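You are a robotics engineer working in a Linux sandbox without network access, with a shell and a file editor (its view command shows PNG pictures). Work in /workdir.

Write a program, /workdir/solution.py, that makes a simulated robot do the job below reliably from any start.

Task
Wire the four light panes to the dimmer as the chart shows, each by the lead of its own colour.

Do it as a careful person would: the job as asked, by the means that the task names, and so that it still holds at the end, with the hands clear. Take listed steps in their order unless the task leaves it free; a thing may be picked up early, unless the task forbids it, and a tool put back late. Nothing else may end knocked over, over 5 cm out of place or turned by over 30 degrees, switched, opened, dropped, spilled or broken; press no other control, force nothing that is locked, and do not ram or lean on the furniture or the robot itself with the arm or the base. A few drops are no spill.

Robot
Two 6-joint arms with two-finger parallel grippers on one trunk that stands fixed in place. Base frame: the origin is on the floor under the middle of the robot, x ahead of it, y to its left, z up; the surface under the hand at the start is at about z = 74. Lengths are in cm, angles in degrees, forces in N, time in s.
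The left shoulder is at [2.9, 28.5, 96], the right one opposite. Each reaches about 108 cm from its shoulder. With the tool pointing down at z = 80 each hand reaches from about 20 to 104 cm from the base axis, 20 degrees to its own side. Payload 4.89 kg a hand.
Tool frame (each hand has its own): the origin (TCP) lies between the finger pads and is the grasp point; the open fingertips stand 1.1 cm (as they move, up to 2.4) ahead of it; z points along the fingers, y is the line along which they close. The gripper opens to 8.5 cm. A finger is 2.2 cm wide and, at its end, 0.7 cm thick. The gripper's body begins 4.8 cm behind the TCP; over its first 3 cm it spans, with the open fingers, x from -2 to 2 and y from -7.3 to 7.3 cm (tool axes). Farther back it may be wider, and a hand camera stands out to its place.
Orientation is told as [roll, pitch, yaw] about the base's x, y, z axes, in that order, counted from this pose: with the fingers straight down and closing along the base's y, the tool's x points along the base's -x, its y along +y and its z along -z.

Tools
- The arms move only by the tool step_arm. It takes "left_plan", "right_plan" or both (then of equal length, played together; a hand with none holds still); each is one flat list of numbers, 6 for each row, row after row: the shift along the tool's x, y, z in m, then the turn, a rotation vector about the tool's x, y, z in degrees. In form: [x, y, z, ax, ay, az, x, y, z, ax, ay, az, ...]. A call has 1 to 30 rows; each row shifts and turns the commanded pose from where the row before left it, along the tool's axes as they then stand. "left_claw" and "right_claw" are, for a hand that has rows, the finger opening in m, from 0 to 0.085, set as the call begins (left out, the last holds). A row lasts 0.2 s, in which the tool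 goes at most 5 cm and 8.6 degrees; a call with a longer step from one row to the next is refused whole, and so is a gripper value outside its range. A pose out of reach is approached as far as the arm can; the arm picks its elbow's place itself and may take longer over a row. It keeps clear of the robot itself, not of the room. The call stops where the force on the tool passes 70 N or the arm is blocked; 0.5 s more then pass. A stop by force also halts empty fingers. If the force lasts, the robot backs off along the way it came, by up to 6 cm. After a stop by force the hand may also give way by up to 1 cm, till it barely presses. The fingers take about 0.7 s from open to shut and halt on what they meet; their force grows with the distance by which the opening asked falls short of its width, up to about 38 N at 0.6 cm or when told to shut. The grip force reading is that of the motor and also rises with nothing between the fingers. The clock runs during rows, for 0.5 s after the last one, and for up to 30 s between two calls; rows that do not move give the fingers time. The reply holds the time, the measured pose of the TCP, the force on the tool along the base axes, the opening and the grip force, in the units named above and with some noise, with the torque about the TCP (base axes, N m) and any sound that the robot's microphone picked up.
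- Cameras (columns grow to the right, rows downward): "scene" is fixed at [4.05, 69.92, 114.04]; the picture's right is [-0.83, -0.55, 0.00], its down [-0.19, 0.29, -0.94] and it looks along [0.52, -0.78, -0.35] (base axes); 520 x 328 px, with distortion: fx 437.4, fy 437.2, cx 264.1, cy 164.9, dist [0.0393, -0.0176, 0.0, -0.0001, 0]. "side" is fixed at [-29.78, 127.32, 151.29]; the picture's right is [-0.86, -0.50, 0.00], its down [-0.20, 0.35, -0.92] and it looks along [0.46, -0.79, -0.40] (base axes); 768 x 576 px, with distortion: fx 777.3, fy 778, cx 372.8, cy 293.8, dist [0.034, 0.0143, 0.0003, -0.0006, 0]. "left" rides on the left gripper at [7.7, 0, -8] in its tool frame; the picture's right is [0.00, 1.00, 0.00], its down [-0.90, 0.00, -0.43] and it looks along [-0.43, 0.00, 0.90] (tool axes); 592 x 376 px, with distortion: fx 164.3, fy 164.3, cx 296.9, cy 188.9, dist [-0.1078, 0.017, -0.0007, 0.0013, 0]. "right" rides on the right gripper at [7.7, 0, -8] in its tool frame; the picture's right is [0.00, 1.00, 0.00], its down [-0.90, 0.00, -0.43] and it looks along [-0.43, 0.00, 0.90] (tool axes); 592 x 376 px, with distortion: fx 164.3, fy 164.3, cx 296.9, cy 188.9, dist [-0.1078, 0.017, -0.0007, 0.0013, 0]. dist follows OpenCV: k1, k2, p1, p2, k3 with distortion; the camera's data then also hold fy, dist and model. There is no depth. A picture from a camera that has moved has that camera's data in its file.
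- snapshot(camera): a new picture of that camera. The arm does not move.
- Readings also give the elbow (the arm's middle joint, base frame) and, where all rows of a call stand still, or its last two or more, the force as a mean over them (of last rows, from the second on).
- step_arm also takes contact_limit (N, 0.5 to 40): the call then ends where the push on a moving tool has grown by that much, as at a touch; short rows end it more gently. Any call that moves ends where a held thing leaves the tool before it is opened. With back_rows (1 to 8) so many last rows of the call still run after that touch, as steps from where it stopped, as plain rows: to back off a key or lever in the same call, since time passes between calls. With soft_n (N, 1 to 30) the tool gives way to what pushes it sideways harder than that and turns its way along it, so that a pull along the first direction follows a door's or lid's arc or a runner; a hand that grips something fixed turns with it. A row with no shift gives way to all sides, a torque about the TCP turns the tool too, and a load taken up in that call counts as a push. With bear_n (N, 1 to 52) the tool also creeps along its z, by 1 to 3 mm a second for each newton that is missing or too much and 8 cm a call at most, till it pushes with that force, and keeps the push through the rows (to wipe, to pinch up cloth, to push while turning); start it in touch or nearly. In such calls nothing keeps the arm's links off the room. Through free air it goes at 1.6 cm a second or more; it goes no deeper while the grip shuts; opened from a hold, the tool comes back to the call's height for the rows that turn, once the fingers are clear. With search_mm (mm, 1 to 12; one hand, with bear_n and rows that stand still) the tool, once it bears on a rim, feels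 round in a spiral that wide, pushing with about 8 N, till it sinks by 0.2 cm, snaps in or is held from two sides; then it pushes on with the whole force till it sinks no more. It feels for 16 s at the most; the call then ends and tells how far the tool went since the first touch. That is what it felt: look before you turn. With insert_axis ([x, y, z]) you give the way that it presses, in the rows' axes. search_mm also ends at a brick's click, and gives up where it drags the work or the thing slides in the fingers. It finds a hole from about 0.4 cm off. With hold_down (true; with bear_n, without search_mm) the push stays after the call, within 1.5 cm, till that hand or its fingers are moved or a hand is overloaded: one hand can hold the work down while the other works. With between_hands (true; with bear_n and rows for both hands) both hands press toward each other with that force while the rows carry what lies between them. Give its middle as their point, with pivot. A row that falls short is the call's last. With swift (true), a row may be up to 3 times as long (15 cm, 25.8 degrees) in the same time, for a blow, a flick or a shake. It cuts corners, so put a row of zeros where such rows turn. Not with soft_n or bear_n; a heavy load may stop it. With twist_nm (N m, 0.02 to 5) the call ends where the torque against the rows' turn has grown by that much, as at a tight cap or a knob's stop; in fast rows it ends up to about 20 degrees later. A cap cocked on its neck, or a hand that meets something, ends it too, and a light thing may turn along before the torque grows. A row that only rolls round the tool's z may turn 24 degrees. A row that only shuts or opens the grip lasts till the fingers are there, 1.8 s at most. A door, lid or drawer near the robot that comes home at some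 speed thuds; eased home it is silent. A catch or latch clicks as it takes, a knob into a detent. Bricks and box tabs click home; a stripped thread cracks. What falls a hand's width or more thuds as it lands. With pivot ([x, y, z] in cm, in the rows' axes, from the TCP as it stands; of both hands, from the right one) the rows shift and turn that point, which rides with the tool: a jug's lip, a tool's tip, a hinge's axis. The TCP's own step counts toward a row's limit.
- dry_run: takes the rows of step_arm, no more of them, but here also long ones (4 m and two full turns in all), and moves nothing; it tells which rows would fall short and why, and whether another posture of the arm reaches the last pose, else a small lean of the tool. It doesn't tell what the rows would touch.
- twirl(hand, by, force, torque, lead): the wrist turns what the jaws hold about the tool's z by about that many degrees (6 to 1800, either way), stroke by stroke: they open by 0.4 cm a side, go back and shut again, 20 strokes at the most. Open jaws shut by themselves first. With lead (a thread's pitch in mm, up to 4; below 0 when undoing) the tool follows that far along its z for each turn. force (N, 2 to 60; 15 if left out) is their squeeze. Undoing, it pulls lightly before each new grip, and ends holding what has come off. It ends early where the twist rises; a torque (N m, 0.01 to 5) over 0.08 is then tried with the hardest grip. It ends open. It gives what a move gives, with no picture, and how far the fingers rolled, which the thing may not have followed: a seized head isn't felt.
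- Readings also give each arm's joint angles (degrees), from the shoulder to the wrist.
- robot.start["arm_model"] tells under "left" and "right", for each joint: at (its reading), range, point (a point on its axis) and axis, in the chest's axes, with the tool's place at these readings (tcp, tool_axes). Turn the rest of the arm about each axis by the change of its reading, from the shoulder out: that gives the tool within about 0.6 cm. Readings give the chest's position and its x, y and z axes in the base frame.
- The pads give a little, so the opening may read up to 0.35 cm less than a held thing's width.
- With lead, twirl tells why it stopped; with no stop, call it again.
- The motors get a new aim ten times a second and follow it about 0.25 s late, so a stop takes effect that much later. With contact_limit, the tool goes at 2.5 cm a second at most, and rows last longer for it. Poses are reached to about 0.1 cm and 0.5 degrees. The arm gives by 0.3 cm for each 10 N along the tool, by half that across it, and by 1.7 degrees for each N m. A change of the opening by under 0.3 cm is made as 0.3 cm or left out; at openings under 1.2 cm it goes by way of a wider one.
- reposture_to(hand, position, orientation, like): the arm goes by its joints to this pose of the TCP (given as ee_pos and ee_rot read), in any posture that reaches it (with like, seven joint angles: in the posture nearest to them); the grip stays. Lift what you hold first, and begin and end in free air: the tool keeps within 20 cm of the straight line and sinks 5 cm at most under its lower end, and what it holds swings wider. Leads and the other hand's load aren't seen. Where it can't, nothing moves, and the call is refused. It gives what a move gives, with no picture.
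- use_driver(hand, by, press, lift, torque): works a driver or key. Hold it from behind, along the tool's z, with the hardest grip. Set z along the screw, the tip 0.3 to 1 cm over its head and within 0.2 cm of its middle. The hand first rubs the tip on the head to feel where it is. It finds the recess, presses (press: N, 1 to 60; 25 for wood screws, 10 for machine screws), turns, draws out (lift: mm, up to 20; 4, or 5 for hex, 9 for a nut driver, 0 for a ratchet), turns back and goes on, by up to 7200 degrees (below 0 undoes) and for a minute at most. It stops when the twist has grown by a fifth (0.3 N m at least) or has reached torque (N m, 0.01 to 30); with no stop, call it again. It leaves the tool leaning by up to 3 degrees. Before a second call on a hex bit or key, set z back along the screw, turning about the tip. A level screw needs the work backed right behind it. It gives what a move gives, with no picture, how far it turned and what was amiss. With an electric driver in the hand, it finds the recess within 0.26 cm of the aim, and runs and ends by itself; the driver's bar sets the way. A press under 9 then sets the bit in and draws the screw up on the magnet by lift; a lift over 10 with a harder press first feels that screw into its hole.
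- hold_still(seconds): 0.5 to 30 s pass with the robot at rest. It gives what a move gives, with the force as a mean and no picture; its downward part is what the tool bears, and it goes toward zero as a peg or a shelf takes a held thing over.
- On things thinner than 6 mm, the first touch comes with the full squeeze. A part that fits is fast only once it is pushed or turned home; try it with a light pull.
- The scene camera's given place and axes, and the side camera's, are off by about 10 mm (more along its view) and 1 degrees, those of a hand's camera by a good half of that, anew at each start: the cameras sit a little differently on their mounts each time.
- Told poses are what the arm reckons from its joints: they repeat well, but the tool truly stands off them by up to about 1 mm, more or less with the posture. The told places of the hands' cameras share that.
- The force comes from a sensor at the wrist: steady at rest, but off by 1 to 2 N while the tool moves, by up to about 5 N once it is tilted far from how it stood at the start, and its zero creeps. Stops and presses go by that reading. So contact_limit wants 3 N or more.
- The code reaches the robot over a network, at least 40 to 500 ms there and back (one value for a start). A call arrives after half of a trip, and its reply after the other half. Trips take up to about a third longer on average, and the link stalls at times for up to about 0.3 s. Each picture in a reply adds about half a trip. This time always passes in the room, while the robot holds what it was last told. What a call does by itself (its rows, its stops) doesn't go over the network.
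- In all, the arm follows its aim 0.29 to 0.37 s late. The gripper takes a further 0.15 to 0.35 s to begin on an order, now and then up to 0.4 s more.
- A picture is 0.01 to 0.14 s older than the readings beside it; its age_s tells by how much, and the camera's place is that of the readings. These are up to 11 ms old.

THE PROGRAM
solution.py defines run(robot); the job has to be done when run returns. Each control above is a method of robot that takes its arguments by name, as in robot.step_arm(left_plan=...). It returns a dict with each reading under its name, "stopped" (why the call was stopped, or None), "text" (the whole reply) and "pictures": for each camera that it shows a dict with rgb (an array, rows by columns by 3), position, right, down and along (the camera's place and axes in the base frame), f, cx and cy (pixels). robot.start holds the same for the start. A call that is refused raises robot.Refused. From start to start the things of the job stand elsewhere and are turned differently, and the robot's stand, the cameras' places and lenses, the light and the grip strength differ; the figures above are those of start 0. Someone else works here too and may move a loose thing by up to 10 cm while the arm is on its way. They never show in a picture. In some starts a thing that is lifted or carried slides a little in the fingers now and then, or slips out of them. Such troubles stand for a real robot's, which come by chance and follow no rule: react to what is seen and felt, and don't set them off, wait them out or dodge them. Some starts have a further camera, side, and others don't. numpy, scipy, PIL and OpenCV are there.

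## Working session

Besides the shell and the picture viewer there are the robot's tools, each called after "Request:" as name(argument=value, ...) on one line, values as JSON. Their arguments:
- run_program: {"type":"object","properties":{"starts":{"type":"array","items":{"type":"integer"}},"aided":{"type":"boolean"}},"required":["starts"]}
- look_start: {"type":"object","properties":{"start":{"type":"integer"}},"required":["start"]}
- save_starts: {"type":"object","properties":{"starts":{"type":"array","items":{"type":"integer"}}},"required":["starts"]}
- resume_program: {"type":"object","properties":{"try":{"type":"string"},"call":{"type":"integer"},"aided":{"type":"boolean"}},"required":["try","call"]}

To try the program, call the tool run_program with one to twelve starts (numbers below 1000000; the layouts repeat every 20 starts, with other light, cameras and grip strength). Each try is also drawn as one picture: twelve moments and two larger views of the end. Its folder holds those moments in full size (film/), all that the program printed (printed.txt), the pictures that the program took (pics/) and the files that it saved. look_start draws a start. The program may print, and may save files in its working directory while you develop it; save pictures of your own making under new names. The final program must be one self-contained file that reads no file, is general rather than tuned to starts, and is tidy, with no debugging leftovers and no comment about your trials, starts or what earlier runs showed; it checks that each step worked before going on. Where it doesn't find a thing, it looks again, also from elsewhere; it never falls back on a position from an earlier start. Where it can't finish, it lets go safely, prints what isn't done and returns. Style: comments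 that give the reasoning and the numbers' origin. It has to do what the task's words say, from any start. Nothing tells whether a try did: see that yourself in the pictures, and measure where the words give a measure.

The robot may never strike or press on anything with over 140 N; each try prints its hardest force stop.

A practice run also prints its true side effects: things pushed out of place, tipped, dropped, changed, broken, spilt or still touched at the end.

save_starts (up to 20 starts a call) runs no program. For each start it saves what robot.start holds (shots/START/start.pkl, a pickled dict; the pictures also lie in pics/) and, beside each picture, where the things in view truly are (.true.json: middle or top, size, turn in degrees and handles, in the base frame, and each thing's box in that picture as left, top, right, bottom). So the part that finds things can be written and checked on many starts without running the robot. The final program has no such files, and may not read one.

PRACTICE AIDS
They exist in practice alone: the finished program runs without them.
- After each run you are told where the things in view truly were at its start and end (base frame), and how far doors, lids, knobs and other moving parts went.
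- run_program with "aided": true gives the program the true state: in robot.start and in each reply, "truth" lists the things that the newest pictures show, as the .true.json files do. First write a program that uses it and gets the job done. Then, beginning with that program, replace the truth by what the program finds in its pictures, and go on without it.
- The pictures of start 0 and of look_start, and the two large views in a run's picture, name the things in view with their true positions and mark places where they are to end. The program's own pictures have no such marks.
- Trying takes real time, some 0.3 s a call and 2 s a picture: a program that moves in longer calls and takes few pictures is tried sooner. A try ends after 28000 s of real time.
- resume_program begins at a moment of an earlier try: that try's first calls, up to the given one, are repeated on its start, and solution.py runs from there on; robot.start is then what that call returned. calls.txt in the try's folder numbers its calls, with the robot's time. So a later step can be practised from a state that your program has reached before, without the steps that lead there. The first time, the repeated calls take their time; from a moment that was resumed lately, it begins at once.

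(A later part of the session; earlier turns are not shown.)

Request:
run_program(starts=[400,401,402,403,404,405,406,407,408,409,410,411])

```text
start 400: the program ran to its end; ended at 1088 s after 528 calls; force stops 0; side effects: none; picture: runs/057_start400/film.png
truly, at the start (base frame, cm): green lead middle [50.3, -19.3, 74.3]; green plug middle [45.2, -5.6, 74.5], turned -157.0 degrees; green plug middle [50.0, -4.9, 74.5], turned -173.0 degrees; amber lead middle [41.4, 29.3, 74.2]; amber plug middle [34.2, 16.6, 74.5], turned -8.0 degrees; amber plug middle [38.7, 15.0, 74.5], turned -16.0 degrees; red lead middle [43.6, 16.9, 74.2]; red plug middle [41.2, 2.5, 74.5], turned 38.0 degrees; red plug middle [45.4, 4.8, 74.5], turned 40.0 degrees; blue lead middle [44.3, -23.5, 74.3]; blue plug middle [35.6, -11.7, 74.5], turned 27.0 degrees; blue plug middle [40.0, -9.7, 74.5], turned 25.0 degrees; red and blue screen middle [64.3, -23.9, 83.9], turned -85.0 degrees; green and amber screen middle [65.5, 23.7, 83.9], turned -90.0 degrees; brass thumb nut middle [65.5, 40.0, 74.7], turned 90.0 degrees; brass thumb nut middle [60.0, 43.0, 74.7], turned 90.0 degrees
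truly, at the end (base frame, cm): green lead middle [47.2, 13.6, 75.6]; green plug middle [59.9, 28.8, 78.2], turned 87.0 degrees; green plug middle [58.4, 1.9, 78.2], turned -91.0 degrees; amber lead middle [46.4, 6.3, 75.9]; amber plug middle [58.3, -7.3, 78.2], turned -91.0 degrees; amber plug middle [59.9, 18.6, 78.2], turned -94.0 degrees; red lead middle [46.6, -3.8, 75.6]; red plug middle [58.2, -19.3, 78.2], turned -83.0 degrees; red plug middle [58.5, 6.5, 78.2], turned 90.0 degrees; blue lead middle [51.6, -17.4, 75.8]; blue plug middle [58.4, -2.7, 78.2], turned 88.0 degrees; blue plug middle [59.1, -29.4, 78.2], turned 97.0 degrees
All four panes are wired as the chart shows.

start 401: the program ran to its end; ended at 940 s after 470 calls; force stops 0; side effects: none; picture: runs/057_start401/film.png
truly, at the start (base frame, cm): green lead middle [42.3, -21.2, 74.3]; green plug middle [45.2, -7.4, 74.5], turned 158.0 degrees; green plug middle [50.0, -8.4, 74.5], turned -15.0 degrees; amber lead middle [25.0, 18.3, 74.1]; amber plug middle [29.0, 4.3, 74.5], turned -155.0 degrees; amber plug middle [33.3, 6.4, 74.5], turned -155.0 degrees; red lead middle [44.6, 23.8, 74.2]; red plug middle [43.1, 9.3, 74.5], turned 18.0 degrees; red plug middle [47.9, 9.6, 74.5], turned 9.0 degrees; blue lead middle [38.0, -16.1, 74.3]; blue plug middle [35.1, -2.0, 74.5], turned -178.0 degrees; blue plug middle [39.8, -1.6, 74.5], turned -177.0 degrees; red and blue screen middle [58.4, -23.3, 83.9], turned -85.0 degrees; green and amber screen middle [60.1, 23.0, 83.9], turned -95.0 degrees; brass thumb nut middle [60.5, 40.0, 74.7], turned 90.0 degrees; lantern roof middle [72.5, 44.5, 75.6], turned -90.0 degrees
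truly, at the end (base frame, cm): green lead middle [42.5, 13.7, 75.5]; green plug middle [54.7, 28.5, 78.2], turned 82.0 degrees; green plug middle [54.1, 2.0, 78.2], turned -88.0 degrees; amber lead middle [41.4, 5.8, 76.0]; amber plug middle [54.3, -7.2, 78.2], turned 71.0 degrees; amber plug middle [54.0, 18.4, 78.2], turned -98.0 degrees; red lead middle [40.4, -6.0, 75.8]; red plug middle [52.3, -18.7, 78.2], turned -98.0 degrees; red plug middle [54.0, 6.6, 78.2], turned 92.0 degrees; blue lead middle [49.0, -15.6, 76.5]; blue plug middle [54.2, -2.6, 78.2], turned -88.0 degrees; blue plug middle [53.1, -28.9, 78.2], turned -74.0 degrees
All four panes are wired as the chart shows.

start 402: the program ran to its end; ended at 1091 s after 501 calls; force stops 0; side effects: none; picture: runs/057_start402/film.png
truly, at the start (base frame, cm): green lead middle [43.0, -26.3, 74.3]; green plug middle [46.3, -12.1, 74.5], turned 158.0 degrees; green plug middle [50.7, -13.9, 74.5], turned 156.0 degrees; amber lead middle [37.0, 20.1, 74.3]; amber plug middle [28.5, 8.0, 74.5], turned 155.0 degrees; amber plug middle [33.2, 6.2, 74.5], turned 159.0 degrees; red lead middle [42.8, 15.1, 74.2]; red plug middle [40.5, 0.8, 74.5], turned 4.0 degrees; red plug middle [45.3, 0.7, 74.5], turned 10.0 degrees; blue lead middle [39.9, -23.7, 74.3]; blue plug middle [29.9, -13.0, 74.5], turned 34.0 degrees; blue plug middle [34.0, -10.4, 74.5], turned 34.0 degrees; green and amber screen middle [56.0, 24.8, 83.9], turned -100.0 degrees; red and blue screen middle [61.0, -24.0, 83.9], turned -90.0 degrees; wiring chart middle [77.0, 8.6, 91.3], turned -91.0 degrees; dimmer middle [57.5, 0.6, 77.3], turned -92.0 degrees
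truly, at the end (base frame, cm): green lead middle [40.3, 18.3, 77.1]; green plug middle [51.2, 30.8, 78.2], turned 80.0 degrees; green plug middle [51.8, 3.1, 78.2], turned -96.0 degrees; amber lead middle [38.7, 7.2, 76.1]; amber plug middle [51.7, -6.1, 78.2], turned -93.0 degrees; amber plug middle [49.5, 20.7, 78.2], turned -111.0 degrees; red lead middle [42.2, -7.7, 75.7]; red plug middle [55.3, -18.9, 78.2], turned 97.0 degrees; red plug middle [52.0, 7.7, 78.2], turned 89.0 degrees; blue lead middle [46.3, -12.3, 76.2]; blue plug middle [51.7, -1.5, 78.2], turned -93.0 degrees; blue plug middle [55.3, -29.1, 78.2], turned -89.0 degrees
All four panes are wired as the chart shows.

start 403: the program ran to its end; ended at 1144 s after 548 calls; force stops 0; side effects: none; picture: runs/057_start403/film.png
truly, at the start (base frame, cm): green lead middle [41.9, -18.9, 74.2]; green plug middle [40.2, -4.4, 74.5], turned 143.0 degrees; green plug middle [45.0, -4.6, 74.5], turned 2.0 degrees; amber lead middle [38.5, 22.4, 74.3]; amber plug middle [31.2, 9.6, 74.5], turned 151.0 degrees; amber plug middle [36.2, 8.2, 74.5], turned 162.0 degrees; red lead middle [46.1, 24.7, 74.2]; red plug middle [43.2, 10.6, 74.5], turned 3.0 degrees; red plug middle [47.9, 10.2, 74.5], turned 2.0 degrees; blue lead middle [31.6, -25.6, 74.2]; blue plug middle [31.0, -11.1, 74.5], turned 144.0 degrees; blue plug middle [35.8, -11.7, 74.5], turned -4.0 degrees; red and blue screen middle [58.2, -24.3, 83.9], turned -88.0 degrees; green and amber screen middle [57.7, 23.8, 83.9], turned -96.0 degrees; dimmer middle [58.5, -0.4, 77.3], turned -92.0 degrees; wiring chart middle [80.2, -4.8, 91.3], turned -102.0 degrees
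truly, at the end (base frame, cm): green lead middle [40.3, 15.7, 75.7]; green plug middle [52.5, 29.4, 78.2], turned -83.0 degrees; green plug middle [52.8, 1.8, 78.2], turned -82.0 degrees; amber lead middle [46.7, 6.8, 77.5]; amber plug middle [51.5, 19.3, 78.2], turned 74.0 degrees; amber plug middle [52.6, -7.4, 78.2], turned -91.0 degrees; red lead middle [42.4, -11.6, 75.7]; red plug middle [52.4, -19.4, 78.2], turned 144.0 degrees; red plug middle [52.7, 6.4, 78.2], turned 93.0 degrees; blue lead middle [40.3, -16.1, 75.6]; blue plug middle [52.6, -2.8, 78.2], turned 71.0 degrees; blue plug middle [52.8, -29.6, 78.2], turned -89.0 degrees
All four panes are wired as the chart shows.

start 404: the program ran to its end; ended at 1194 s after 578 calls; force stops 0; side effects: none; picture: runs/057_start404/film.png
truly, at the start (base frame, cm): green lead middle [41.4, -29.3, 74.3]; green plug middle [42.1, -14.8, 74.5], turned -11.0 degrees; green plug middle [46.8, -15.7, 74.5], turned -7.0 degrees; amber lead middle [39.4, 14.3, 74.2]; amber plug middle [29.8, 3.5, 74.5], turned -6.0 degrees; amber plug middle [33.7, 0.8, 74.5], turned -16.0 degrees; red lead middle [44.8, 19.6, 74.3]; red plug middle [40.0, 5.9, 74.6], turned -25.0 degrees; red plug middle [44.7, 5.0, 74.5], turned -7.0 degrees; blue lead middle [39.2, -31.8, 74.4]; blue plug middle [33.0, -18.5, 74.5], turned 38.0 degrees; blue plug middle [37.7, -17.5, 74.6], turned 10.0 degrees; green and amber screen middle [57.7, 23.7, 83.9], turned -84.0 degrees; red and blue screen middle [57.1, -23.5, 83.9], turned -103.0 degrees; brass thumb nut middle [60.5, 40.0, 74.7], turned 90.0 degrees; brass thumb nut middle [55.0, 43.0, 74.7], turned 90.0 degrees
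truly, at the end (base frame, cm): green lead middle [42.9, 9.9, 76.1]; green plug middle [51.5, 28.2, 78.2], turned -80.0 degrees; green plug middle [54.6, 2.6, 78.2], turned 90.0 degrees; amber lead middle [41.1, 4.7, 76.1]; amber plug middle [55.2, -6.6, 78.2], turned -89.0 degrees; amber plug middle [52.6, 18.0, 78.2], turned 101.0 degrees; red lead middle [44.5, -4.8, 75.9]; red plug middle [54.3, 7.2, 78.2], turned 96.0 degrees; red plug middle [52.7, -17.2, 78.2], turned -103.0 degrees; blue lead middle [44.0, -10.2, 76.9]; blue plug middle [54.9, -2.0, 78.2], turned -86.0 degrees; blue plug middle [50.4, -27.1, 78.2], turned 76.0 degrees
All four panes are wired as the chart shows.

start 405: the program ran to its end; ended at 1248 s after 557 calls; force stops 0; side effects: none; picture: runs/057_start405/film.png
truly, at the start (base frame, cm): green lead middle [45.7, -25.3, 74.2]; green plug middle [38.9, -13.3, 74.5], turned -164.0 degrees; green plug middle [42.8, -10.6, 74.5], turned 36.0 degrees; amber lead middle [41.0, 15.0, 74.2]; amber plug middle [31.6, 3.9, 74.5], turned -18.0 degrees; amber plug middle [35.7, 1.5, 74.5], turned -26.0 degrees; red lead middle [52.3, 21.6, 74.2]; red plug middle [49.2, 7.3, 74.5], turned 47.0 degrees; red plug middle [54.0, 7.1, 74.5], turned 0.0 degrees; blue lead middle [23.8, -25.9, 73.9]; blue plug middle [25.8, -11.5, 74.5], turned -18.0 degrees; blue plug middle [30.4, -13.0, 74.5], turned -18.0 degrees; red and blue screen middle [58.4, -23.4, 83.9], turned -88.0 degrees; green and amber screen middle [56.1, 24.9, 84.0], turned -67.0 degrees; wiring chart middle [77.9, -9.4, 91.3], turned -89.0 degrees; brass thumb nut middle [60.5, 40.0, 74.7], turned 90.0 degrees
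truly, at the end (base frame, cm): green lead middle [42.4, 12.1, 76.0]; green plug middle [48.9, 27.6, 78.2], turned 111.0 degrees; green plug middle [55.4, 2.3, 78.2], turned -89.0 degrees; amber lead middle [46.6, 7.9, 76.5]; amber plug middle [55.4, -6.9, 78.2], turned -98.0 degrees; amber plug middle [52.7, 18.2, 78.2], turned 115.0 degrees; red lead middle [41.0, -5.8, 75.6]; red plug middle [51.1, -19.0, 78.2], turned 101.0 degrees; red plug middle [55.3, 6.9, 78.2], turned 90.0 degrees; blue lead middle [41.5, -15.7, 75.9]; blue plug middle [55.3, -2.3, 78.2], turned -59.0 degrees; blue plug middle [52.4, -29.2, 78.2], turned -82.0 degrees
All four panes are wired as the chart shows.

start 406: the program ran to its end; ended at 1518 s after 771 calls; force stops 0; side effects: lp dimmer was pushed out of place; picture: runs/057_start406/film.png
truly, at the start (base frame, cm): green lead middle [48.5, -19.1, 74.3]; green plug middle [47.3, -5.6, 74.6], turned -109.0 degrees; green plug middle [52.1, -4.2, 74.6], turned -178.0 degrees; amber lead middle [36.8, 27.0, 74.2]; amber plug middle [34.6, 12.6, 74.5], turned 14.0 degrees; amber plug middle [39.4, 12.6, 74.5], turned 5.0 degrees; red lead middle [48.0, 26.5, 74.2]; red plug middle [45.5, 12.1, 74.5], turned 13.0 degrees; red plug middle [50.3, 12.1, 74.5], turned 5.0 degrees; blue lead middle [48.9, -7.6, 74.2]; blue plug middle [38.4, 2.5, 74.5], turned 37.0 degrees; blue plug middle [42.3, 5.4, 74.5], turned 42.0 degrees; red and blue screen middle [61.6, -23.9, 83.9], turned -98.0 degrees; green and amber screen middle [63.4, 24.4, 83.9], turned -103.0 degrees; wiring chart middle [83.4, 1.5, 91.3], turned -99.0 degrees; dimmer middle [62.2, 0.2, 77.3], turned -95.0 degrees
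truly, at the end (base frame, cm): green lead middle [26.4, -5.6, 74.0]; green plug middle [44.4, 7.2, 78.2], turned 114.0 degrees; green plug middle [27.0, -19.0, 78.2], turned 114.0 degrees; amber lead middle [31.8, -17.1, 81.3]; amber plug middle [31.4, -27.2, 78.1], turned -105.0 degrees; amber plug middle [48.9, -1.9, 78.2], turned 116.0 degrees; red lead middle [34.0, -24.4, 81.0]; red plug middle [55.0, -18.9, 78.2], turned -83.0 degrees; red plug middle [24.8, -15.0, 78.2], turned 118.0 degrees; blue lead middle [27.4, -26.9, 64.1]; blue plug middle [27.5, -26.5, 40.6], turned -151.0 degrees; blue plug middle [24.7, -30.6, 66.2], turned 102.0 degrees
Giving up: no plug was found that can be taken
Not done: the blue lead in dimmer socket 3; the blue lead in its pane's socket.

start 407: the program ran to its end; ended at 1143 s after 501 calls; force stops 0; side effects: none; picture: runs/057_start407/film.png
truly, at the start (base frame, cm): green lead middle [35.0, -25.3, 74.3]; green plug middle [39.4, -11.8, 74.5], turned 160.0 degrees; green plug middle [43.9, -13.5, 74.5], turned 145.0 degrees; amber lead middle [25.5, 28.4, 74.2]; amber plug middle [28.0, 14.0, 74.5], turned -161.0 degrees; amber plug middle [32.5, 15.7, 74.5], turned -161.0 degrees; red lead middle [52.7, 18.1, 74.2]; red plug middle [46.5, 5.0, 74.5], turned -2.0 degrees; red plug middle [51.1, 3.7, 74.5], turned -12.0 degrees; blue lead middle [33.3, -18.5, 74.2]; blue plug middle [30.8, -3.6, 74.5], turned 175.0 degrees; blue plug middle [35.5, -4.7, 74.5], turned 0.0 degrees; green and amber screen middle [57.0, 22.9, 84.0], turned -79.0 degrees; red and blue screen middle [53.1, -23.7, 83.9], turned -91.0 degrees; wiring chart middle [78.8, -8.1, 91.3], turned -79.0 degrees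; brass thumb nut middle [60.5, 40.0, 74.7], turned 90.0 degrees
truly, at the end (base frame, cm): green lead middle [39.4, 12.8, 75.7]; green plug middle [50.6, 26.9, 78.2], turned 97.0 degrees; green plug middle [53.7, 1.8, 78.2], turned 79.0 degrees; amber lead middle [39.6, 4.5, 75.9]; amber plug middle [53.0, -7.4, 78.2], turned -99.0 degrees; amber plug middle [52.3, 16.8, 78.2], turned 126.0 degrees; red lead middle [38.7, -4.0, 75.7]; red plug middle [47.5, -18.5, 78.2], turned -106.0 degrees; red plug middle [54.2, 6.4, 78.2], turned 95.0 degrees; blue lead middle [39.7, -13.7, 76.2]; blue plug middle [53.3, -2.8, 78.2], turned 83.0 degrees; blue plug middle [47.4, -28.7, 78.2], turned -82.0 degrees
All four panes are wired as the chart shows.

start 408: the program ran to its end; ended at 1365 s after 622 calls; force stops 0; side effects: none; picture: runs/057_start408/film.png
truly, at the start (base frame, cm): green lead middle [36.8, -25.5, 74.4]; green plug middle [42.1, -12.0, 74.5], turned 156.0 degrees; green plug middle [45.9, -14.2, 74.6], turned -25.0 degrees; amber lead middle [50.8, 10.0, 74.2]; amber plug middle [41.1, -0.9, 74.5], turned -26.0 degrees; amber plug middle [45.2, -3.5, 74.5], turned -28.0 degrees; red lead middle [41.3, 28.6, 74.2]; red plug middle [40.6, 14.0, 74.5], turned 21.0 degrees; red plug middle [45.4, 14.6, 74.5], turned 12.0 degrees; blue lead middle [35.6, -26.8, 74.3]; blue plug middle [27.0, -14.8, 74.5], turned 117.0 degrees; blue plug middle [31.3, -13.1, 74.5], turned 22.0 degrees; red and blue screen middle [60.4, -24.5, 83.9], turned -91.0 degrees; green and amber screen middle [56.6, 24.1, 84.0], turned -77.0 degrees; brass thumb nut middle [60.5, 40.0, 74.7], turned 90.0 degrees; brass thumb nut middle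 [55.0, 43.0, 74.7], turned 90.0 degrees
truly, at the end (base frame, cm): green lead middle [42.0, 9.6, 76.0]; green plug middle [50.0, 27.7, 78.2], turned 99.0 degrees; green plug middle [53.7, 2.8, 78.2], turned 81.0 degrees; amber lead middle [39.4, 5.5, 75.6]; amber plug middle [52.3, -6.3, 78.2], turned 81.0 degrees; amber plug middle [52.3, 17.8, 78.2], turned 167.0 degrees; red lead middle [42.8, -6.9, 75.5]; red plug middle [54.8, -19.2, 78.2], turned 108.0 degrees; red plug middle [54.4, 7.4, 78.2], turned 82.0 degrees; blue lead middle [46.5, -11.3, 76.5]; blue plug middle [53.0, -1.7, 78.2], turned -97.0 degrees; blue plug middle [54.5, -29.4, 78.2], turned -90.0 degrees
All four panes are wired as the chart shows.

start 409: the program ran to its end; ended at 975 s after 489 calls; force stops 0; side effects: none; picture: runs/057_start409/film.png
truly, at the start (base frame, cm): green lead middle [45.4, -21.8, 74.2]; green plug middle [42.7, -7.5, 74.5], turned 147.0 degrees; green plug middle [47.5, -7.4, 74.5], turned 5.0 degrees; amber lead middle [27.9, 23.9, 74.3]; amber plug middle [28.0, 8.6, 74.5], turned 12.0 degrees; amber plug middle [31.0, 10.7, 74.5], turned -172.0 degrees; red lead middle [34.6, 17.3, 74.2]; red plug middle [38.8, 3.4, 74.5], turned 28.0 degrees; red plug middle [43.1, 5.5, 74.5], turned 32.0 degrees; blue lead middle [23.1, -15.2, 72.9]; blue plug middle [26.9, -1.2, 74.5], turned -28.0 degrees; blue plug middle [31.1, -3.7, 74.5], turned -27.0 degrees; red and blue screen middle [56.2, -23.2, 83.9], turned -83.0 degrees; green and amber screen middle [59.7, 23.3, 83.9], turned -93.0 degrees; wiring chart middle [76.8, -6.2, 91.3], turned -98.0 degrees; dimmer middle [59.7, -0.3, 77.3], turned -91.0 degrees
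truly, at the end (base frame, cm): green lead middle [43.7, 11.7, 76.0]; green plug middle [54.2, 28.6, 78.2], turned -76.0 degrees; green plug middle [54.1, 2.0, 78.2], turned -88.0 degrees; amber lead middle [41.1, 5.8, 75.8]; amber plug middle [54.0, -7.2, 78.2], turned -100.0 degrees; amber plug middle [53.7, 18.5, 78.2], turned -92.0 degrees; red lead middle [43.8, 0.1, 76.5]; red plug middle [49.9, -18.8, 78.2], turned -86.0 degrees; red plug middle [54.0, 6.6, 78.2], turned -91.0 degrees; blue lead middle [40.2, -15.6, 75.8]; blue plug middle [54.0, -2.6, 78.2], turned 80.0 degrees; blue plug middle [51.2, -28.9, 78.2], turned -83.0 degrees
All four panes are wired as the chart shows.

start 410: the program ran to its end; ended at 1055 s after 514 calls; force stops 0; side effects: none; picture: runs/057_start410/film.png
truly, at the start (base frame, cm): green lead middle [44.1, -24.3, 74.2]; green plug middle [39.0, -10.7, 74.5], turned 167.0 degrees; green plug middle [43.7, -9.8, 74.5], turned -172.0 degrees; amber lead middle [24.6, 15.1, 74.1]; amber plug middle [25.7, 0.9, 74.5], turned -167.0 degrees; amber plug middle [31.2, 1.7, 74.5], turned -162.0 degrees; red lead middle [41.5, 16.0, 74.2]; red plug middle [41.2, 1.4, 74.5], turned 22.0 degrees; red plug middle [45.9, 2.1, 74.5], turned 14.0 degrees; blue lead middle [31.3, -26.5, 74.2]; blue plug middle [30.2, -12.0, 74.5], turned 146.0 degrees; blue plug middle [35.0, -12.4, 74.5], turned -2.0 degrees; red and blue screen middle [56.4, -26.3, 84.0], turned -116.0 degrees; green and amber screen middle [61.0, 24.0, 83.9], turned -90.0 degrees; wiring chart middle [74.5, -8.3, 91.3], turned -92.0 degrees; brass thumb nut middle [60.5, 40.0, 74.7], turned 90.0 degrees
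truly, at the end (base frame, cm): green lead middle [43.4, 13.3, 76.7]; green plug middle [55.3, 29.1, 78.2], turned -89.0 degrees; green plug middle [53.4, 1.4, 78.2], turned 96.0 degrees; amber lead middle [42.3, 5.7, 76.0]; amber plug middle [54.3, -7.8, 78.2], turned -94.0 degrees; amber plug middle [55.4, 18.9, 78.2], turned -91.0 degrees; red lead middle [40.5, -5.1, 75.7]; red plug middle [53.4, -19.2, 78.2], turned -120.0 degrees; red plug middle [53.1, 6.0, 78.2], turned 96.0 degrees; blue lead middle [38.9, -13.6, 75.8]; blue plug middle [53.9, -3.2, 78.2], turned 94.0 degrees; blue plug middle [49.0, -28.5, 78.2], turned -110.0 degrees
All four panes are wired as the chart shows.

start 411: the program ran to its end; ended at 1190 s after 574 calls; force stops 0; side effects: none; picture: runs/057_start411/film.png
truly, at the start (base frame, cm): green lead middle [45.2, -20.3, 74.2]; green plug middle [39.6, -6.9, 74.6], turned -115.0 degrees; green plug middle [44.3, -5.7, 74.5], turned 27.0 degrees; amber lead middle [38.1, 22.2, 74.3]; amber plug middle [32.1, 8.6, 74.5], turned 163.0 degrees; amber plug middle [36.6, 8.0, 74.5], turned -10.0 degrees; red lead middle [41.7, 24.8, 74.4]; red plug middle [42.9, 10.6, 74.5], turned 4.0 degrees; red plug middle [48.2, 11.5, 74.5], turned 15.0 degrees; blue lead middle [39.6, -13.1, 74.3]; blue plug middle [29.4, -2.7, 74.5], turned -147.0 degrees; blue plug middle [33.2, 0.0, 74.5], turned -147.0 degrees; green and amber screen middle [59.4, 18.4, 83.9], turned -93.0 degrees; dimmer middle [59.7, -5.1, 77.3], turned -89.0 degrees; wiring chart middle [78.3, -5.4, 91.3], turned -106.0 degrees; red and blue screen middle [55.6, -30.8, 83.9], turned -112.0 degrees
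truly, at the end (base frame, cm): green lead middle [49.8, 5.0, 77.1]; green plug middle [54.0, 23.8, 78.2], turned -92.0 degrees; green plug middle [53.9, -3.0, 78.2], turned -69.0 degrees; amber lead middle [41.2, 0.9, 75.8]; amber plug middle [54.1, -12.1, 78.2], turned -90.0 degrees; amber plug middle [53.4, 13.6, 78.2], turned 96.0 degrees; red lead middle [43.5, -4.7, 76.1]; red plug middle [52.2, -23.9, 78.2], turned 70.0 degrees; red plug middle [53.8, 1.6, 78.2], turned -89.0 degrees; blue lead middle [46.4, -15.3, 76.3]; blue plug middle [54.1, -7.5, 78.2], turned -89.0 degrees; blue plug middle [48.5, -33.5, 78.2], turned -109.0 degrees; red and blue screen middle [55.6, -30.8, 83.9], turned -112.0 degrees
All four panes are wired as the chart shows.
```

View /workdir/runs/057_start406/film.png

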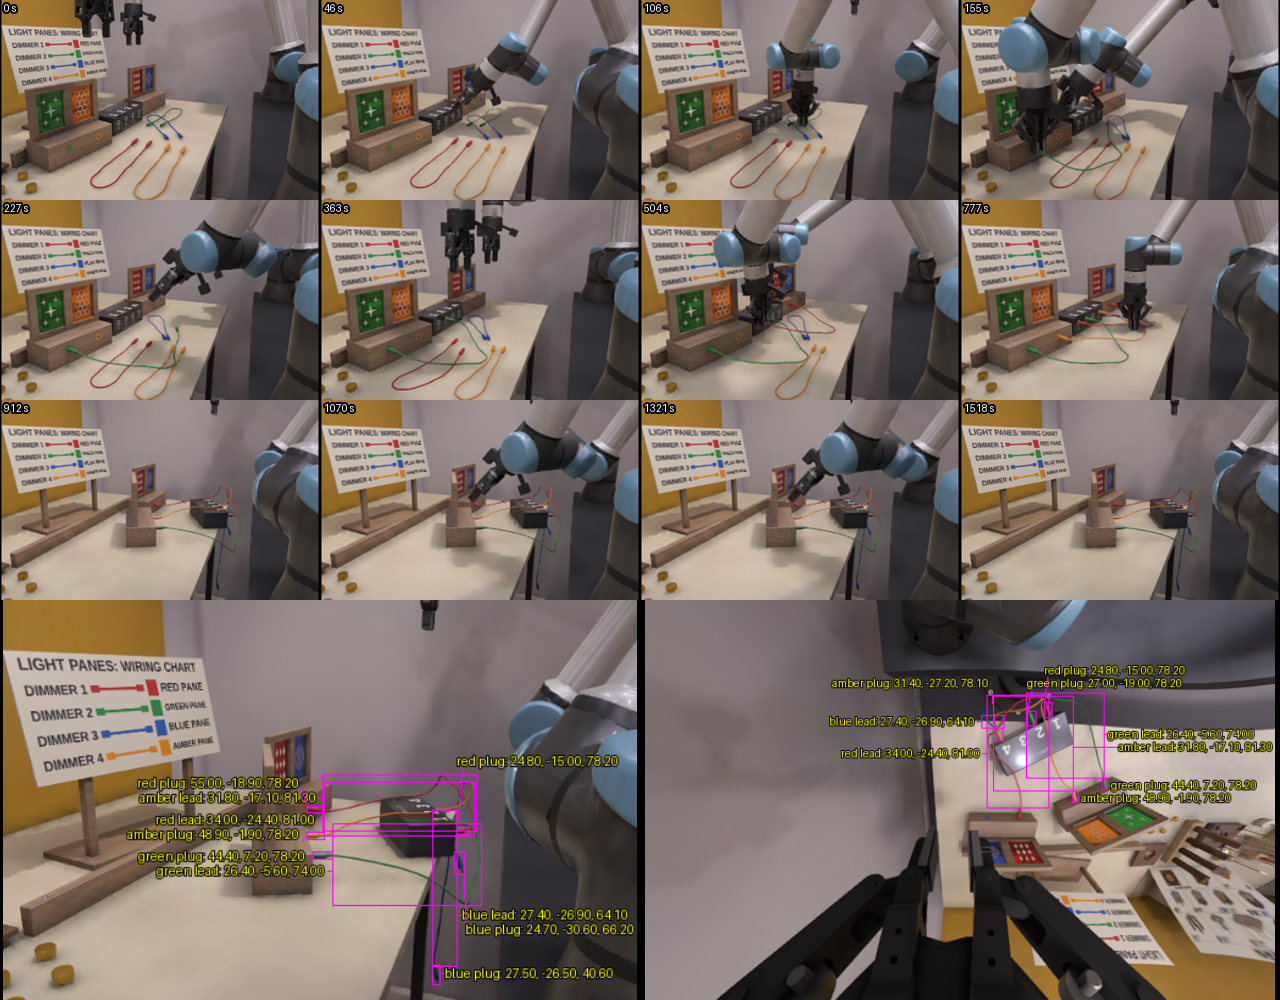

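```bash
cd /workdir && ls runs/057_start406 runs/057_start406/film; ls runs/057_start406/pics | wc -l; cat runs/057_start406/printed.txt; head -c 3000 runs/057_start406/calls.txt
```

```text
runs/057_start406:
calls.txt
film
film.png
pics
printed.txt
solution.py

runs/057_start406/film:
00_0s.png
01_46s.png
02_106s.png
03_155s.png
04_227s.png
05_363s.png
06_504s.png
07_777s.png
08_912s.png
09_1070s.png
10_1321s.png
11_1518s.png
476
Giving up: no plug was found that can be taken
Not done: the blue lead in dimmer socket 3; the blue lead in its pane's socket.
1 1.6 s step_arm
2 3.6 s step_arm
3 5.9 s step_arm
4 6.0 s snapshot
5 6.1 s snapshot
6 8.3 s step_arm
7 10.4 s step_arm
8 10.5 s snapshot
9 10.6 s snapshot
10 12.6 s step_arm
11 14.8 s step_arm
12 14.8 s snapshot
13 14.9 s snapshot
14 24.3 s step_arm
15 26.5 s step_arm
16 26.6 s snapshot
17 29.2 s step_arm
18 29.2 s snapshot
19 32.5 s step_arm
20 32.5 s snapshot
21 35.3 s step_arm
22 35.4 s snapshot
23 38.0 s step_arm
24 38.0 s snapshot
25 42.2 s step_arm
26 46.2 s step_arm
27 46.2 s snapshot
28 48.6 s step_arm
29 48.7 s snapshot
30 51.9 s step_arm
31 52.0 s snapshot
32 54.7 s step_arm
33 54.8 s snapshot
34 57.4 s step_arm
35 57.5 s snapshot
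36 72.3 s step_arm
37 75.2 s step_arm
38 75.3 s snapshot
39 77.3 s step_arm
40 80.5 s step_arm
41 80.5 s snapshot
42 80.6 s snapshot
43 84.6 s step_arm
44 87.0 s step_arm
45 87.0 s snapshot
46 87.1 s snapshot
47 93.6 s step_arm
48 96.9 s step_arm
49 97.0 s snapshot
50 99.8 s step_arm
51 99.9 s snapshot
52 102.2 s step_arm
53 104.0 s step_arm
54 105.5 s step_arm
55 113.0 s step_arm
56 116.8 s step_arm
57 120.8 s step_arm
58 124.8 s step_arm
59 128.7 s step_arm
60 130.4 s step_arm
61 130.5 s snapshot
62 136.2 s step_arm
63 137.9 s step_arm
64 139.2 s step_arm
65 141.0 s step_arm
66 142.9 s step_arm
67 146.5 s step_arm
68 146.6 s snapshot
69 147.7 s step_arm
70 148.9 s step_arm
71 150.0 s step_arm
72 152.1 s step_arm
73 154.7 s step_arm
74 155.7 s step_arm
75 159.2 s step_arm
76 160.6 s step_arm
77 161.9 s step_arm
78 163.2 s step_arm
79 164.6 s step_arm
80 165.7 s step_arm
81 168.1 s step_arm
82 169.6 s step_arm
83 171.0 s step_arm
84 172.8 s step_arm
85 176.0 s step_arm
86 178.8 s step_arm
87 178.9 s snapshot
88 178.9 s snapshot
89 182.7 s step_arm
90 185.0 s step_arm
91 185.1 s snapshot
92 185.2 s snapshot
93 191.8 s step_arm
94 194.7 s step_arm
95 198.7 s step_arm
96 200.3 s step_arm
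97 201.6 s step_arm
98 215.4 s step_arm
99 217.4 s step_arm
100 218.7 s step_arm
101 220.1 s step_arm
102 224.0 s step_arm
103 227.3 s step_arm
104 227.4 s snapshot
105 227.5 s snapshot
106 231.4 s step_arm
107 233.5 s step_arm
108 233.6 s snapshot
109 233.7 s snapshot
110 239.5 s step_arm
111 242.4 s step_arm
112 242.5 s snapshot
113 245.3 s step_arm
114 245.4 s snapshot
115 247.7 s step_arm
116 249.4 s step_arm
117 250.8 s step_arm
118 256.2 s step_arm
119 258.2 s step_arm
120 260.2 s step_arm
121 262.2 s step_arm
122 263.1 s step_arm
123 263.2 s snapshot
124 268.6 s step_arm
125 270.2 s step_arm
126 272.1 s step_arm
127 273.9 s step_arm
128 276.0 s step_arm
129 279.6 s step_arm
130 279.6 s snapshot
131 280.8 s step_arm
132 281.9 s step_arm
133 282.9 s step_arm
134 284.1 s step_arm
135 286.8 s step_arm
136 287.8 s step_arm
137 291.1 s step_arm
138 292.5 s step_arm
139 293.8 s step_arm
140 295.0 s step_arm
141 297.2 s step_arm
142 298.8 s step_arm
143 300.1 s step_arm
144 302.0 s step_arm
145 304.6 s step_arm
146 309.0 s step_arm
147 309.0 s snapshot
148 309.1 s snapshot
149 313.1 s step_arm
150 315.5 s step_arm
151 315.5 s sna
```

```bash
cd /workdir && sed -n 420,800p solution.py
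```

```text
    """The plugs of this colour that lie on the table, the clearest first. A cord that hangs near a camera
    may look as thick as a plug, but another camera then sees nothing at that place on the table."""
    plugs = []
    for view in views:
        for plug in find_plugs(view, colour, boxes):
            fits = [fit_plug(other, colour, plug.middle, [plug.heading], 0.5) for other in views
                    if other.shows(other.project(plug.middle)) and not hidden_by_boxes(other, plug.middle, boxes)]
            if len(fits) > 1:
                middle, score = np.mean([fit.middle for fit in fits], axis=0), np.mean([fit.score for fit in fits])
                plugs.append(Plug(colour, middle, plug.heading, score))
    return distinct(plugs)


def plug_in_socket(view, box, index, colour):
    """Whether this picture shows a plug of this colour in the socket, be it home or part way in."""
    # From 1.5 to 2.5 cm in front of the socket there is the plug's body in either case.
    points = np.array([[box.at(-out, box.offsets[index] + aside) for out in (1.5, 2.0, 2.5)] for aside in (-0.3, 0, 0.3)])
    # A plug there gives over 0.47, the wood behind an empty socket under 0.35.
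    return np.median(view.sample(view.feature(colour), view.project(points))) > 0.42


def stands_out(view, box, index, colour):
    """Whether this picture from above shows the plug in the socket short of home."""
    home = box.at(-BODY_LENGTH / 2, box.offsets[index])
    plug = fit_plug(view, colour, home - 0.4 * unit(box.yaw), [box.yaw], 0.9, 0.05)
    # A latched plug measures up to 0.2 cm; one that has slipped its latch, over 0.5.
    return plug.score > CLEAR_PLUG and (home - plug.middle) @ unit(box.yaw) > 0.35


def runs_under(view, box, colour):
    """Where a cord of this colour crosses the table right up to the box's front, or None."""
    half = box.width / 2 + 0.2
    out, left = np.meshgrid(np.arange(0.4, 2.0, 0.15), np.arange(-half, half + 0.1, 0.1), indexing="ij")
    points = box.at(-out[..., None], left[..., None], 0.15 - SOCKET_HEIGHT)
    strip = view.sample(cv2.dilate(view.feature(colour), np.ones((2, 2))), view.project(points) + 0.5)
    # Each line along the front has to meet it. A cord gives over 0.24, bare table under 0.12.
    return points[0, strip[0].argmax()] if strip.max(1).min() > 0.17 else None


def near_edge(view):
    """The x of the table's near edge, where this picture from above turns dark all along a line.
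    If it shows no such line, the table reaches at least as far as the picture does."""
    x, y = np.meshgrid(np.arange(44.0, 10.0, -0.25), np.arange(-25.0, 25.0, 0.5), indexing="ij")
    pixels = view.project(np.stack([x, y, np.full_like(x, TABLE_Z)], -1))
    shown = view.shows(pixels).all(1)
    light = view.sample(view.feature("white"), pixels)[shown]
    # Within 1.5 cm the light falls by over 0.5 at the edge, and by under 0.2 at a shadow's rim.
    fall = np.median(light[:-6] - light[6:], axis=1)
    return x[shown, 0][fall.argmax() + 3 if fall.max() > 0.3 else -1]


def runs_off(views, colour, x):
    """Where a cord of this colour passes this x on its way towards the robot, as (place, heading), or None.
    Straight pieces of 4 cm are tried, also above the table: a cord arches before it bends over an edge."""
    y, z = (grid.ravel() for grid in np.meshgrid(np.arange(-48.0, 48.0, 0.1), np.arange(0.15, SOCKET_HEIGHT, 0.2)))
    middles = np.stack([np.full_like(y, x), y, TABLE_Z + z], -1)
    best = (0.18, None)     # a cord gives over 0.24 in both pictures, anything else under 0.12
    for heading in range(120, 241, 5):
        points = middles[:, None] + np.arange(-2.0, 2.1, 0.5)[:, None] * unit(heading)
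        seen = np.min([view.sample(view.feature(colour), view.project(points)).mean(1) for view in views], axis=0)
        if seen.max() > best[0]:
            best = (seen.max(), (middles[seen.argmax()], heading))
    return best[1]


class Cords:
    """The cords within `reach` of `centre`, but for the end of `plug`, as maps: those on the table and those
    above it. A point in space holds a cord only if all the pictures show one there."""

    STEP = 0.15

    def __init__(self, views, boxes, centre, reach, plug=None):
        self.corner = centre[:2] - reach
        span = np.arange(0, 2 * reach, self.STEP)
        heights = np.arange(0.15, SOCKET_HEIGHT + 0.3, 0.3)     # no cord hangs higher than the sockets
        z, x, y = np.meshgrid(TABLE_Z + heights, self.corner[0] + span, self.corner[1] + span, indexing="ij")
        points = np.stack([x, y, z], -1).reshape(-1, len(span), 3)
        witnesses, denied = np.zeros(points.shape[:2], int), np.zeros(points.shape[:2], bool)
        votes = {colour: witnesses.copy() for colour in COLOURS}
        for view in views:
            pixels, sight = view.project(points), view.place - points
            # A picture tells nothing where a box is in the line of sight: the wood passes for red or amber.
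            behind = points - sight * (points[..., 2:] - TABLE_Z) / sight[..., 2:]
            tells = view.shows(pixels) & ~hidden_by_boxes(view, behind, boxes)
            # Widening the cords by a pixel allows for the cameras' errors.
            seen = {colour: view.sample(cv2.dilate(view.feature(colour), np.ones((2, 2))), pixels + 0.5) > 0.22
                    for colour in COLOURS}
            witnesses += tells
            denied |= tells & ~np.any(list(seen.values()), axis=0)
            if plug:
                across = np.cross(sight, unit(plug.heading))
                off_axis = np.abs(((points - plug.middle) * across).sum(-1))
                own = off_axis < (PLUG_RADIUS + 0.4) * np.linalg.norm(across, axis=-1)
            for colour in COLOURS:
                # A plug's rim may take a near hue.
                if plug and abs(wrap(COLOURS[colour][0] - COLOURS[plug.colour][0])) < 45:
                    seen[colour] &= ~own
                votes[colour] += tells & seen[colour]
        # In some of the pictures another cord may lie in front, so the colour goes by the majority.
        filled = {colour: (~denied & (2 * count > witnesses)).reshape(z.shape) for colour, count in votes.items()}
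        self.places = np.stack([x[0], y[0]], -1)
        self.low = {colour: cells[0] for colour, cells in filled.items()}
        # One picture alone cannot tell heights; and seen from two, a cord on the table blurs up to about 1 cm.
        witnesses = witnesses.reshape(z.shape)
        self.high = {colour: (cells & (witnesses > 1))[heights > 1.0].any(0) for colour, cells in filled.items()}
        self.all = {colour: cells[0] | (cells & (witnesses > 2)).any(0) for colour, cells in filled.items()}

    def under(self, place, yaw, half_length, half_width, but=None):
        """About how many cm of cord lie on the table in this rectangle, and how many hang over it; but for one colour."""
        along, aside = np.meshgrid(np.arange(-half_length, half_length, 0.1), np.arange(-half_width, half_width, 0.1))
        points = place[:2] + along[..., None] * unit(yaw)[:2] + aside[..., None] * unit(yaw + 90)[:2]
        i, j = np.clip(np.round((points - self.corner) / self.STEP).astype(int), 0, len(self.places) - 1).T
        covered = (np.any([cells[i, j] for colour, cells in layer.items() if colour != but], axis=0)
                   for layer in (self.low, self.high))
        return [cells.sum() * 0.1 ** 2 / 0.6 for cells in covered]      # a cord maps 0.6 cm wide

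    def lengths_from(self, plug, gap):
        """For each place, how far it is from this plug along its cord, whose map may have gaps this wide."""
        width = 2 * round(gap / self.STEP / 2) + 1
        way = cv2.dilate(self.all[plug.colour].astype(np.uint8), np.ones((width, width))) > 0
        reached = np.linalg.norm(self.places - plug.middle[:2], axis=-1) < 2.4      # the plug itself
        lengths = np.where(reached, 0.0, np.inf)
        for far in np.arange(2.4, 14.0, self.STEP):
            front = (cv2.dilate(reached.astype(np.uint8), np.ones((3, 3))) > 0) & way & ~reached
            lengths[front], reached = far, reached | front
        return lengths

    def stretches(self, plug):
        """Places where the cord that leaves this plug lies on the table, each as (middle, heading towards
        the plug, length of cord to the plug, scatter in cm about a straight line)."""
        own = self.all[plug.colour]
        # A cord that crosses leaves a gap of 1 cm in the map, one that runs alongside a longer one.
        for gap in (1.0, 2.2, 3.5):
            places, lengths = self.places[own], self.lengths_from(plug, gap)[own]
            if np.any((6 < lengths) & (lengths < 12)):
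                break
        for place, far in zip(places[::12], lengths[::12]):
            near = np.linalg.norm(places - place, axis=1) < 1.8
            if 3.4 < far < 12 and near.sum() > 40:
                middle = places[near].mean(0)
                spreads, directions = np.linalg.eigh(np.cov(places[near].T))
                dx, dy = directions[:, 1] * np.sign((places[near][np.argmin(lengths[near])] - middle) @ directions[:, 1])
                yield np.array([*middle, TABLE_Z]), np.degrees(np.arctan2(dy, dx)), far, np.sqrt(spreads[0])


def read_chart(view, dimmer):
    """The colours for the dimmer's sockets 1 to 4, or None. The chart's rows name these sockets in
    turn, and each has a patch of its colour: four patches in an evenly spaced column."""
    step = 0.15
    up, left = np.meshgrid(np.arange(38.0, -4.0, -step), np.arange(36.0, -36.0, -step), indexing="ij")
    # The chart stands some 24 cm behind the dimmer's front; the limits below allow for a third more or less.
    pixels = view.project(dimmer.middle + np.stack([np.full_like(up, 24.0), left, up], -1))
    patches = []
    for colour in COLOURS:
        mask = ((view.sample(view.feature(colour), pixels) > 0.45) & view.shows(pixels)).astype(np.uint8)
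        _, _, stats, centres = cv2.connectedComponentsWithStats(cv2.morphologyEx(mask, cv2.MORPH_OPEN, np.ones((9, 9))))
        patches.append([(colour, step * centre) for size, centre in zip(step * stats[1:, 2:4], centres[1:])
                        if size.max() < 5.0])
    best = (0.7, None)
    for column in itertools.product(*(found[:8] for found in patches)):
        column = sorted(column, key=lambda patch: patch[1][1])
        steps = np.diff([centre for _, centre in column], axis=0)
        drift, pitch = steps.mean(0)
        unevenness = np.abs(steps - steps.mean(0)).max()
        if 2.5 < pitch < 7.0 and abs(drift) < pitch / 2 and unevenness < best[0]:
            best = (unevenness, [colour for colour, _ in column])
    return best[1]


# ---------------------------------------------------------------- the arms and the room they need

FINGERTIP = 2.41        # how far the nearly shut fingers reach past the TCP, found by touching the table
OPENING = 2.2           # 0.55 cm of play on each side of a plug, and little room for a cord to get between
TRAVEL_Z = TABLE_Z + 11.0           # the fingertips pass 2 cm over the boxes' feet, and 4 over seated plugs
OVER_SCREENS_Z = TABLE_Z + 25.0     # and here 3 cm over the screens' frames


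class Pose:
    """A place of the TCP with its orientation as [roll, pitch, yaw]. The yaw may pass 180, which
    says which way round the wrist is wound."""

    def __init__(self, place, angles):
        self.place, self.angles = np.array(place, float), np.array(angles, float)
        self.axes = attitude(*self.angles)

    def shifted(self, shift):
        return Pose(self.place + shift, self.angles)

    def at_height(self, z):
        return Pose([*self.place[:2], z], self.angles)

    def is_near(self, other, distance):
        return np.linalg.norm(other.place - self.place) < distance and np.abs(other.angles - self.angles).max() < 6

    def row_to(self, other):
        """The row of step_arm that leads to the other pose."""
        turn = Rotation.from_matrix(self.axes.T @ other.axes).as_rotvec(degrees=True)
        return (self.axes.T @ (other.place - self.place) / 100).tolist() + turn.tolist()

    def towards(self, other, step=4.0):
        """Even steps to the other pose, within a row's limits of 5 cm and 8.6 degrees."""
        shift, turn = other.place - self.place, other.angles - self.angles
        count = max(1, int(np.ceil(max(np.linalg.norm(shift) / step, np.abs(turn).sum() / 8.0))))
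        return [Pose(self.place + shift * k / count, self.angles + turn * k / count) for k in range(1, count + 1)]


@functools.lru_cache(maxsize=None)
def hand_balls(opening):
    """Balls (x, y, z, radius; tool axes) that fill the hand, after its outline in the fixed cameras' pictures."""
    balls = []
    for x, side in itertools.product((-1, 1), (-1, 1)):
        for back in (0.45, 1.3, 2.2, 3.2):      # the pads
            balls.append((0.7 * x, side * (opening / 2 + 0.3 + 0.15 * back), FINGERTIP - back, 0.45))
        for back, span, follows in ((4.5, 3.2, 1), (5.4, 4.3, 1), (6.6, 5.1, 0.7), (7.6, 5.9, 0.5),
                                    (8.6, 6.6, 0.2), (10.2, 5.8, 0)):       # outer links, at an opening of 2
            balls.append((0.55 * x, side * (span - 0.9 + follows * (opening - 2) / 2), FINGERTIP - back, 0.9))
        for back, follows in ((4.7, 1.0), (6.0, 0.7), (7.3, 0.4), (8.8, 0.1)):      # the broad inner links
            balls.append((1.3 * x, side * (1.4 + follows * opening / 2), FINGERTIP - back, 0.75))
    balls += [(*(1.9 * unit(angle)[:2]), -9.4, 2.1) for angle in range(0, 360, 45)]      # the round body
    balls += [(0.0, 0.0, z, 4.0) for z in (-12.0, -14.5, -17.0, -19.5)]
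    balls += [(x, y, -9.5, 2.3) for x in (6.0, 8.4) for y in (-1.0, 1.0)]       # the camera
    balls += [(-4.3, y, z, 2.3) for y in (-1.2, 1.2) for z in (-9.3, -12.0)]      # the block opposite it
    return np.array(balls)


class Arm:
    """One arm's shape: a turning base, two long links in an upright plane, and an offset wrist."""

    def __init__(self, hand, start):
        model = start["arm_model"][hand]
        in_base = np.array(start["chest position"]) + np.array(model["point"] + [model["tcp"]]) @ start["chest axes"]
        self.base, shoulder, _, elbow, wrist_1, wrist_2, _, tcp = in_base
        self.side = 1.0 if hand == "left" else -1.0
        across, tool_z = np.array(model["axis"][1]), np.array(model["tool_axes"][2])

        def in_plane(link):
            return np.linalg.norm(link - (link @ across) * across)

        self.upper, self.fore = in_plane(elbow - shoulder), in_plane(wrist_1 - elbow)
        self.offset = abs((wrist_2 - self.base) @ across)
        self.tool = (tcp - wrist_2) @ tool_z
        self.wrist = np.linalg.norm(tcp - self.tool * tool_z - wrist_2)
        # Out to its own side and up, where the other arm can work under it.
        self.parked = Pose([36, 38 * self.side, TABLE_Z + 44], [0, 0, 0])
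        self.parked_balls = self.balls(self.parked, OPENING)

    def balls(self, pose, opening):
        """Balls that fill the hand, the wrist and the forearm at this pose; None if it is out of reach."""
        centre = pose.place - self.tool * pose.axes[:, 2]
        dx, dy, _ = centre - self.base
        if np.hypot(dx, dy) < self.offset + 6:
            return None
        heading = np.degrees(np.arctan2(dy, dx) + self.side * np.arcsin(self.offset / np.hypot(dx, dy)))
        ahead, across = unit(heading), unit(heading + 90)
        link = np.cross(pose.axes[:, 2], across)
        link /= np.linalg.norm(link)
        wrist_2 = centre - self.wrist * link
        wrist_1 = wrist_2 + self.side * self.offset * across
        out, up = (wrist_1 - self.base) @ ahead, wrist_1[2] - self.base[2]
        span = np.hypot(out, up)
        # The last joint stops at 175 degrees. The yaw tells which of its turns is meant.
        roll = np.degrees(np.arctan2(np.cross(link, pose.axes[:, 0]) @ pose.axes[:, 2], -link @ pose.axes[:, 0]))
        roll += 360 * np.round((pose.angles[2] - heading - roll) / 360)
        if not 16 < span < self.upper + self.fore - 1.0 or abs(roll) > 171:
            return None
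        rise = np.arctan2(up, out) + np.arccos((self.upper ** 2 + span ** 2 - self.fore ** 2) / (2 * self.upper * span))
        elbow = self.base + self.upper * (np.cos(rise) * ahead + np.sin(rise) * UP)
        hand = hand_balls(round(opening, 1)).copy()
        hand[:, :3] = pose.place + hand[:, :3] @ pose.axes.T
        housings = [centre, wrist_2, (wrist_1 + wrist_2) / 2, *np.linspace(wrist_1, elbow, 6)]
        return np.vstack([hand, np.column_stack([housings, np.full(len(housings), 5.5)])])


def room_to_blocks(balls, origin, yaw, blocks):
    """The least distance from these balls to blocks. A block is two corners, each told as: behind
    the origin, to its left, above the table."""
    local = (balls[:, :3] - [*origin[:2], TABLE_Z]) @ np.array([unit(yaw), unit(yaw + 90), UP]).T
    return min((np.linalg.norm(np.maximum(np.maximum(low - local, local - high), 0), axis=1) - balls[:, 3]).min()
               for low, high in blocks)


def room_to_boxes(balls, boxes):
    """The least distance from these balls to the boxes and their plugs, the chart behind them and the wall on the right."""
    room = np.inf
    for box in boxes:
        blocks = [((0, -box.width / 2, -9), (BOX_DEPTH, box.width / 2, BOX_HEIGHT))]
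        if box.is_dimmer:
            beyond = [((13, -32, -9), (60, 32, 10)), ((18, -32, -9), (60, 32, 36)), ((-90, -99, -9), (60, -62, 99))]
            room = min(room, room_to_blocks(balls, box.middle, 0.0, beyond))
        else:
            blocks += [((FRAME_FROM, -box.width / 2, -9), (FRAME_FROM + FRAME_THICKNESS, box.width / 2, FRAME_HEIGHT))]
        blocks += [((-BODY_LENGTH - RELIEF_LENGTH, box.offsets[index] - PLUG_RADIUS, SOCKET_HEIGHT - PLUG_RADIUS),
                    (0, box.offsets[index] + PLUG_RADIUS, SOCKET_HEIGHT + PLUG_RADIUS)) for index in box.plugged]
        room = min(room, room_to_blocks(balls, box.middle, box.yaw, blocks))
    return room


def room_between(balls, others):
    distances = np.linalg.norm(balls[:, None, :3] - others[None, :, :3], axis=-1)
    return (distances - balls[:, None, 3] - others[None, :, 3]).min()


# ---------------------------------------------------------------- moving

class Trouble(Exception):
    """A step did not work."""


class Rig:
    """The robot, with what is known of the room that it has to keep clear of."""

    def __init__(self, robot):
        self.robot, self.reading = robot, robot.start
        self.arms = {hand: Arm(hand, robot.start) for hand in HANDS}
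        self.cameras = {hand: Camera() for hand in HANDS}
        self.boxes = []

    def pose(self, hand):
        roll, pitch, yaw = self.reading[hand + "_ee_rot"]
        joints = self.reading[hand + "_joint angles"]
        # The first and last joints make the yaw; the two arms are mirror images.
        yaw += 360 * round((self.arms[hand].side * (joints[-1] - joints[0]) - yaw) / 360)
        return Pose(self.reading[hand + "_ee_pos"], [roll, pitch, yaw])

    def gap(self, hand):
        return self.reading[hand + "_finger_gap"]

    def force(self, hand):
        return np.array(self.reading[hand + "_contact_force"])

    def heard(self, sound):
        return any(line.startswith("heard") and sound in line for line in self.reading["text"].splitlines())

    def look(self, hand):
        return View(self.robot.snapshot(camera=hand)["pictures"][hand], self.cameras[hand])

    def move(self, routes, opening=None, step=4.0, rest=0, **options):
        """Take each hand named straight through its list of poses, then rest for some rows.
        Gives why the robot stopped early, or None."""
        paths = {}
        for hand, route in routes.items():
            paths[hand] = [self.pose(hand)]
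            for pose in route:
                paths[hand] += paths[hand][-1].towards(pose, step)
        count = max(map(len, paths.values())) - 1 + rest
        for first in range(0, count, 30):
            orders = dict(options)
            parts = {hand: (path + path[-1:] * count)[first:min(first + 30, count) + 1] for hand, path in paths.items()}
            for hand, part in parts.items():
                orders[hand + "_plan"] = [value for a, b in zip(part, part[1:]) for value in a.row_to(b)]
                if opening is not None:
                    orders[hand + "_claw"] = opening / 100
            try:
                self.reading = self.robot.step_arm(**orders)
            except self.robot.Refused as refusal:
                raise Trouble(f"a move was refused: {refusal}") from refusal
            if self.reading["stopped"]:
                return self.reading["stopped"]
            # A load bends the arm by up to 2 cm; more than that means that it could not follow.
            if not all(self.pose(hand).is_near(part[-1], 3.0) for hand, part in parts.items()):
                return "the arm fell short"
        return None

    def grip(self, hand, opening):
        # One row at rest lasts until the fingers are there.
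        self.move({hand: []}, opening, rest=1)

    def settle(self, hand, pose):
        """A long move may miss by two millimetres, a short one by half a millimetre."""
        if np.linalg.norm(self.pose(hand).place - pose.place) > 0.1:
            self.move({hand: [pose]}, rest=1, contact_limit=8)

    def room(self, hand, pose, opening, other=None):
        """The room left round an arm at this pose, with the other arm's balls as given or as it stands."""
        balls = self.arms[hand].balls(pose, opening)
        if balls is None:
            return -np.inf
        if other is None:
            mate = other_hand(hand)
            other = self.arms[mate].balls(self.pose(mate), self.gap(mate))
        return min(room_to_boxes(balls, self.boxes), np.inf if other is None else room_between(balls, other) - 0.3)
```

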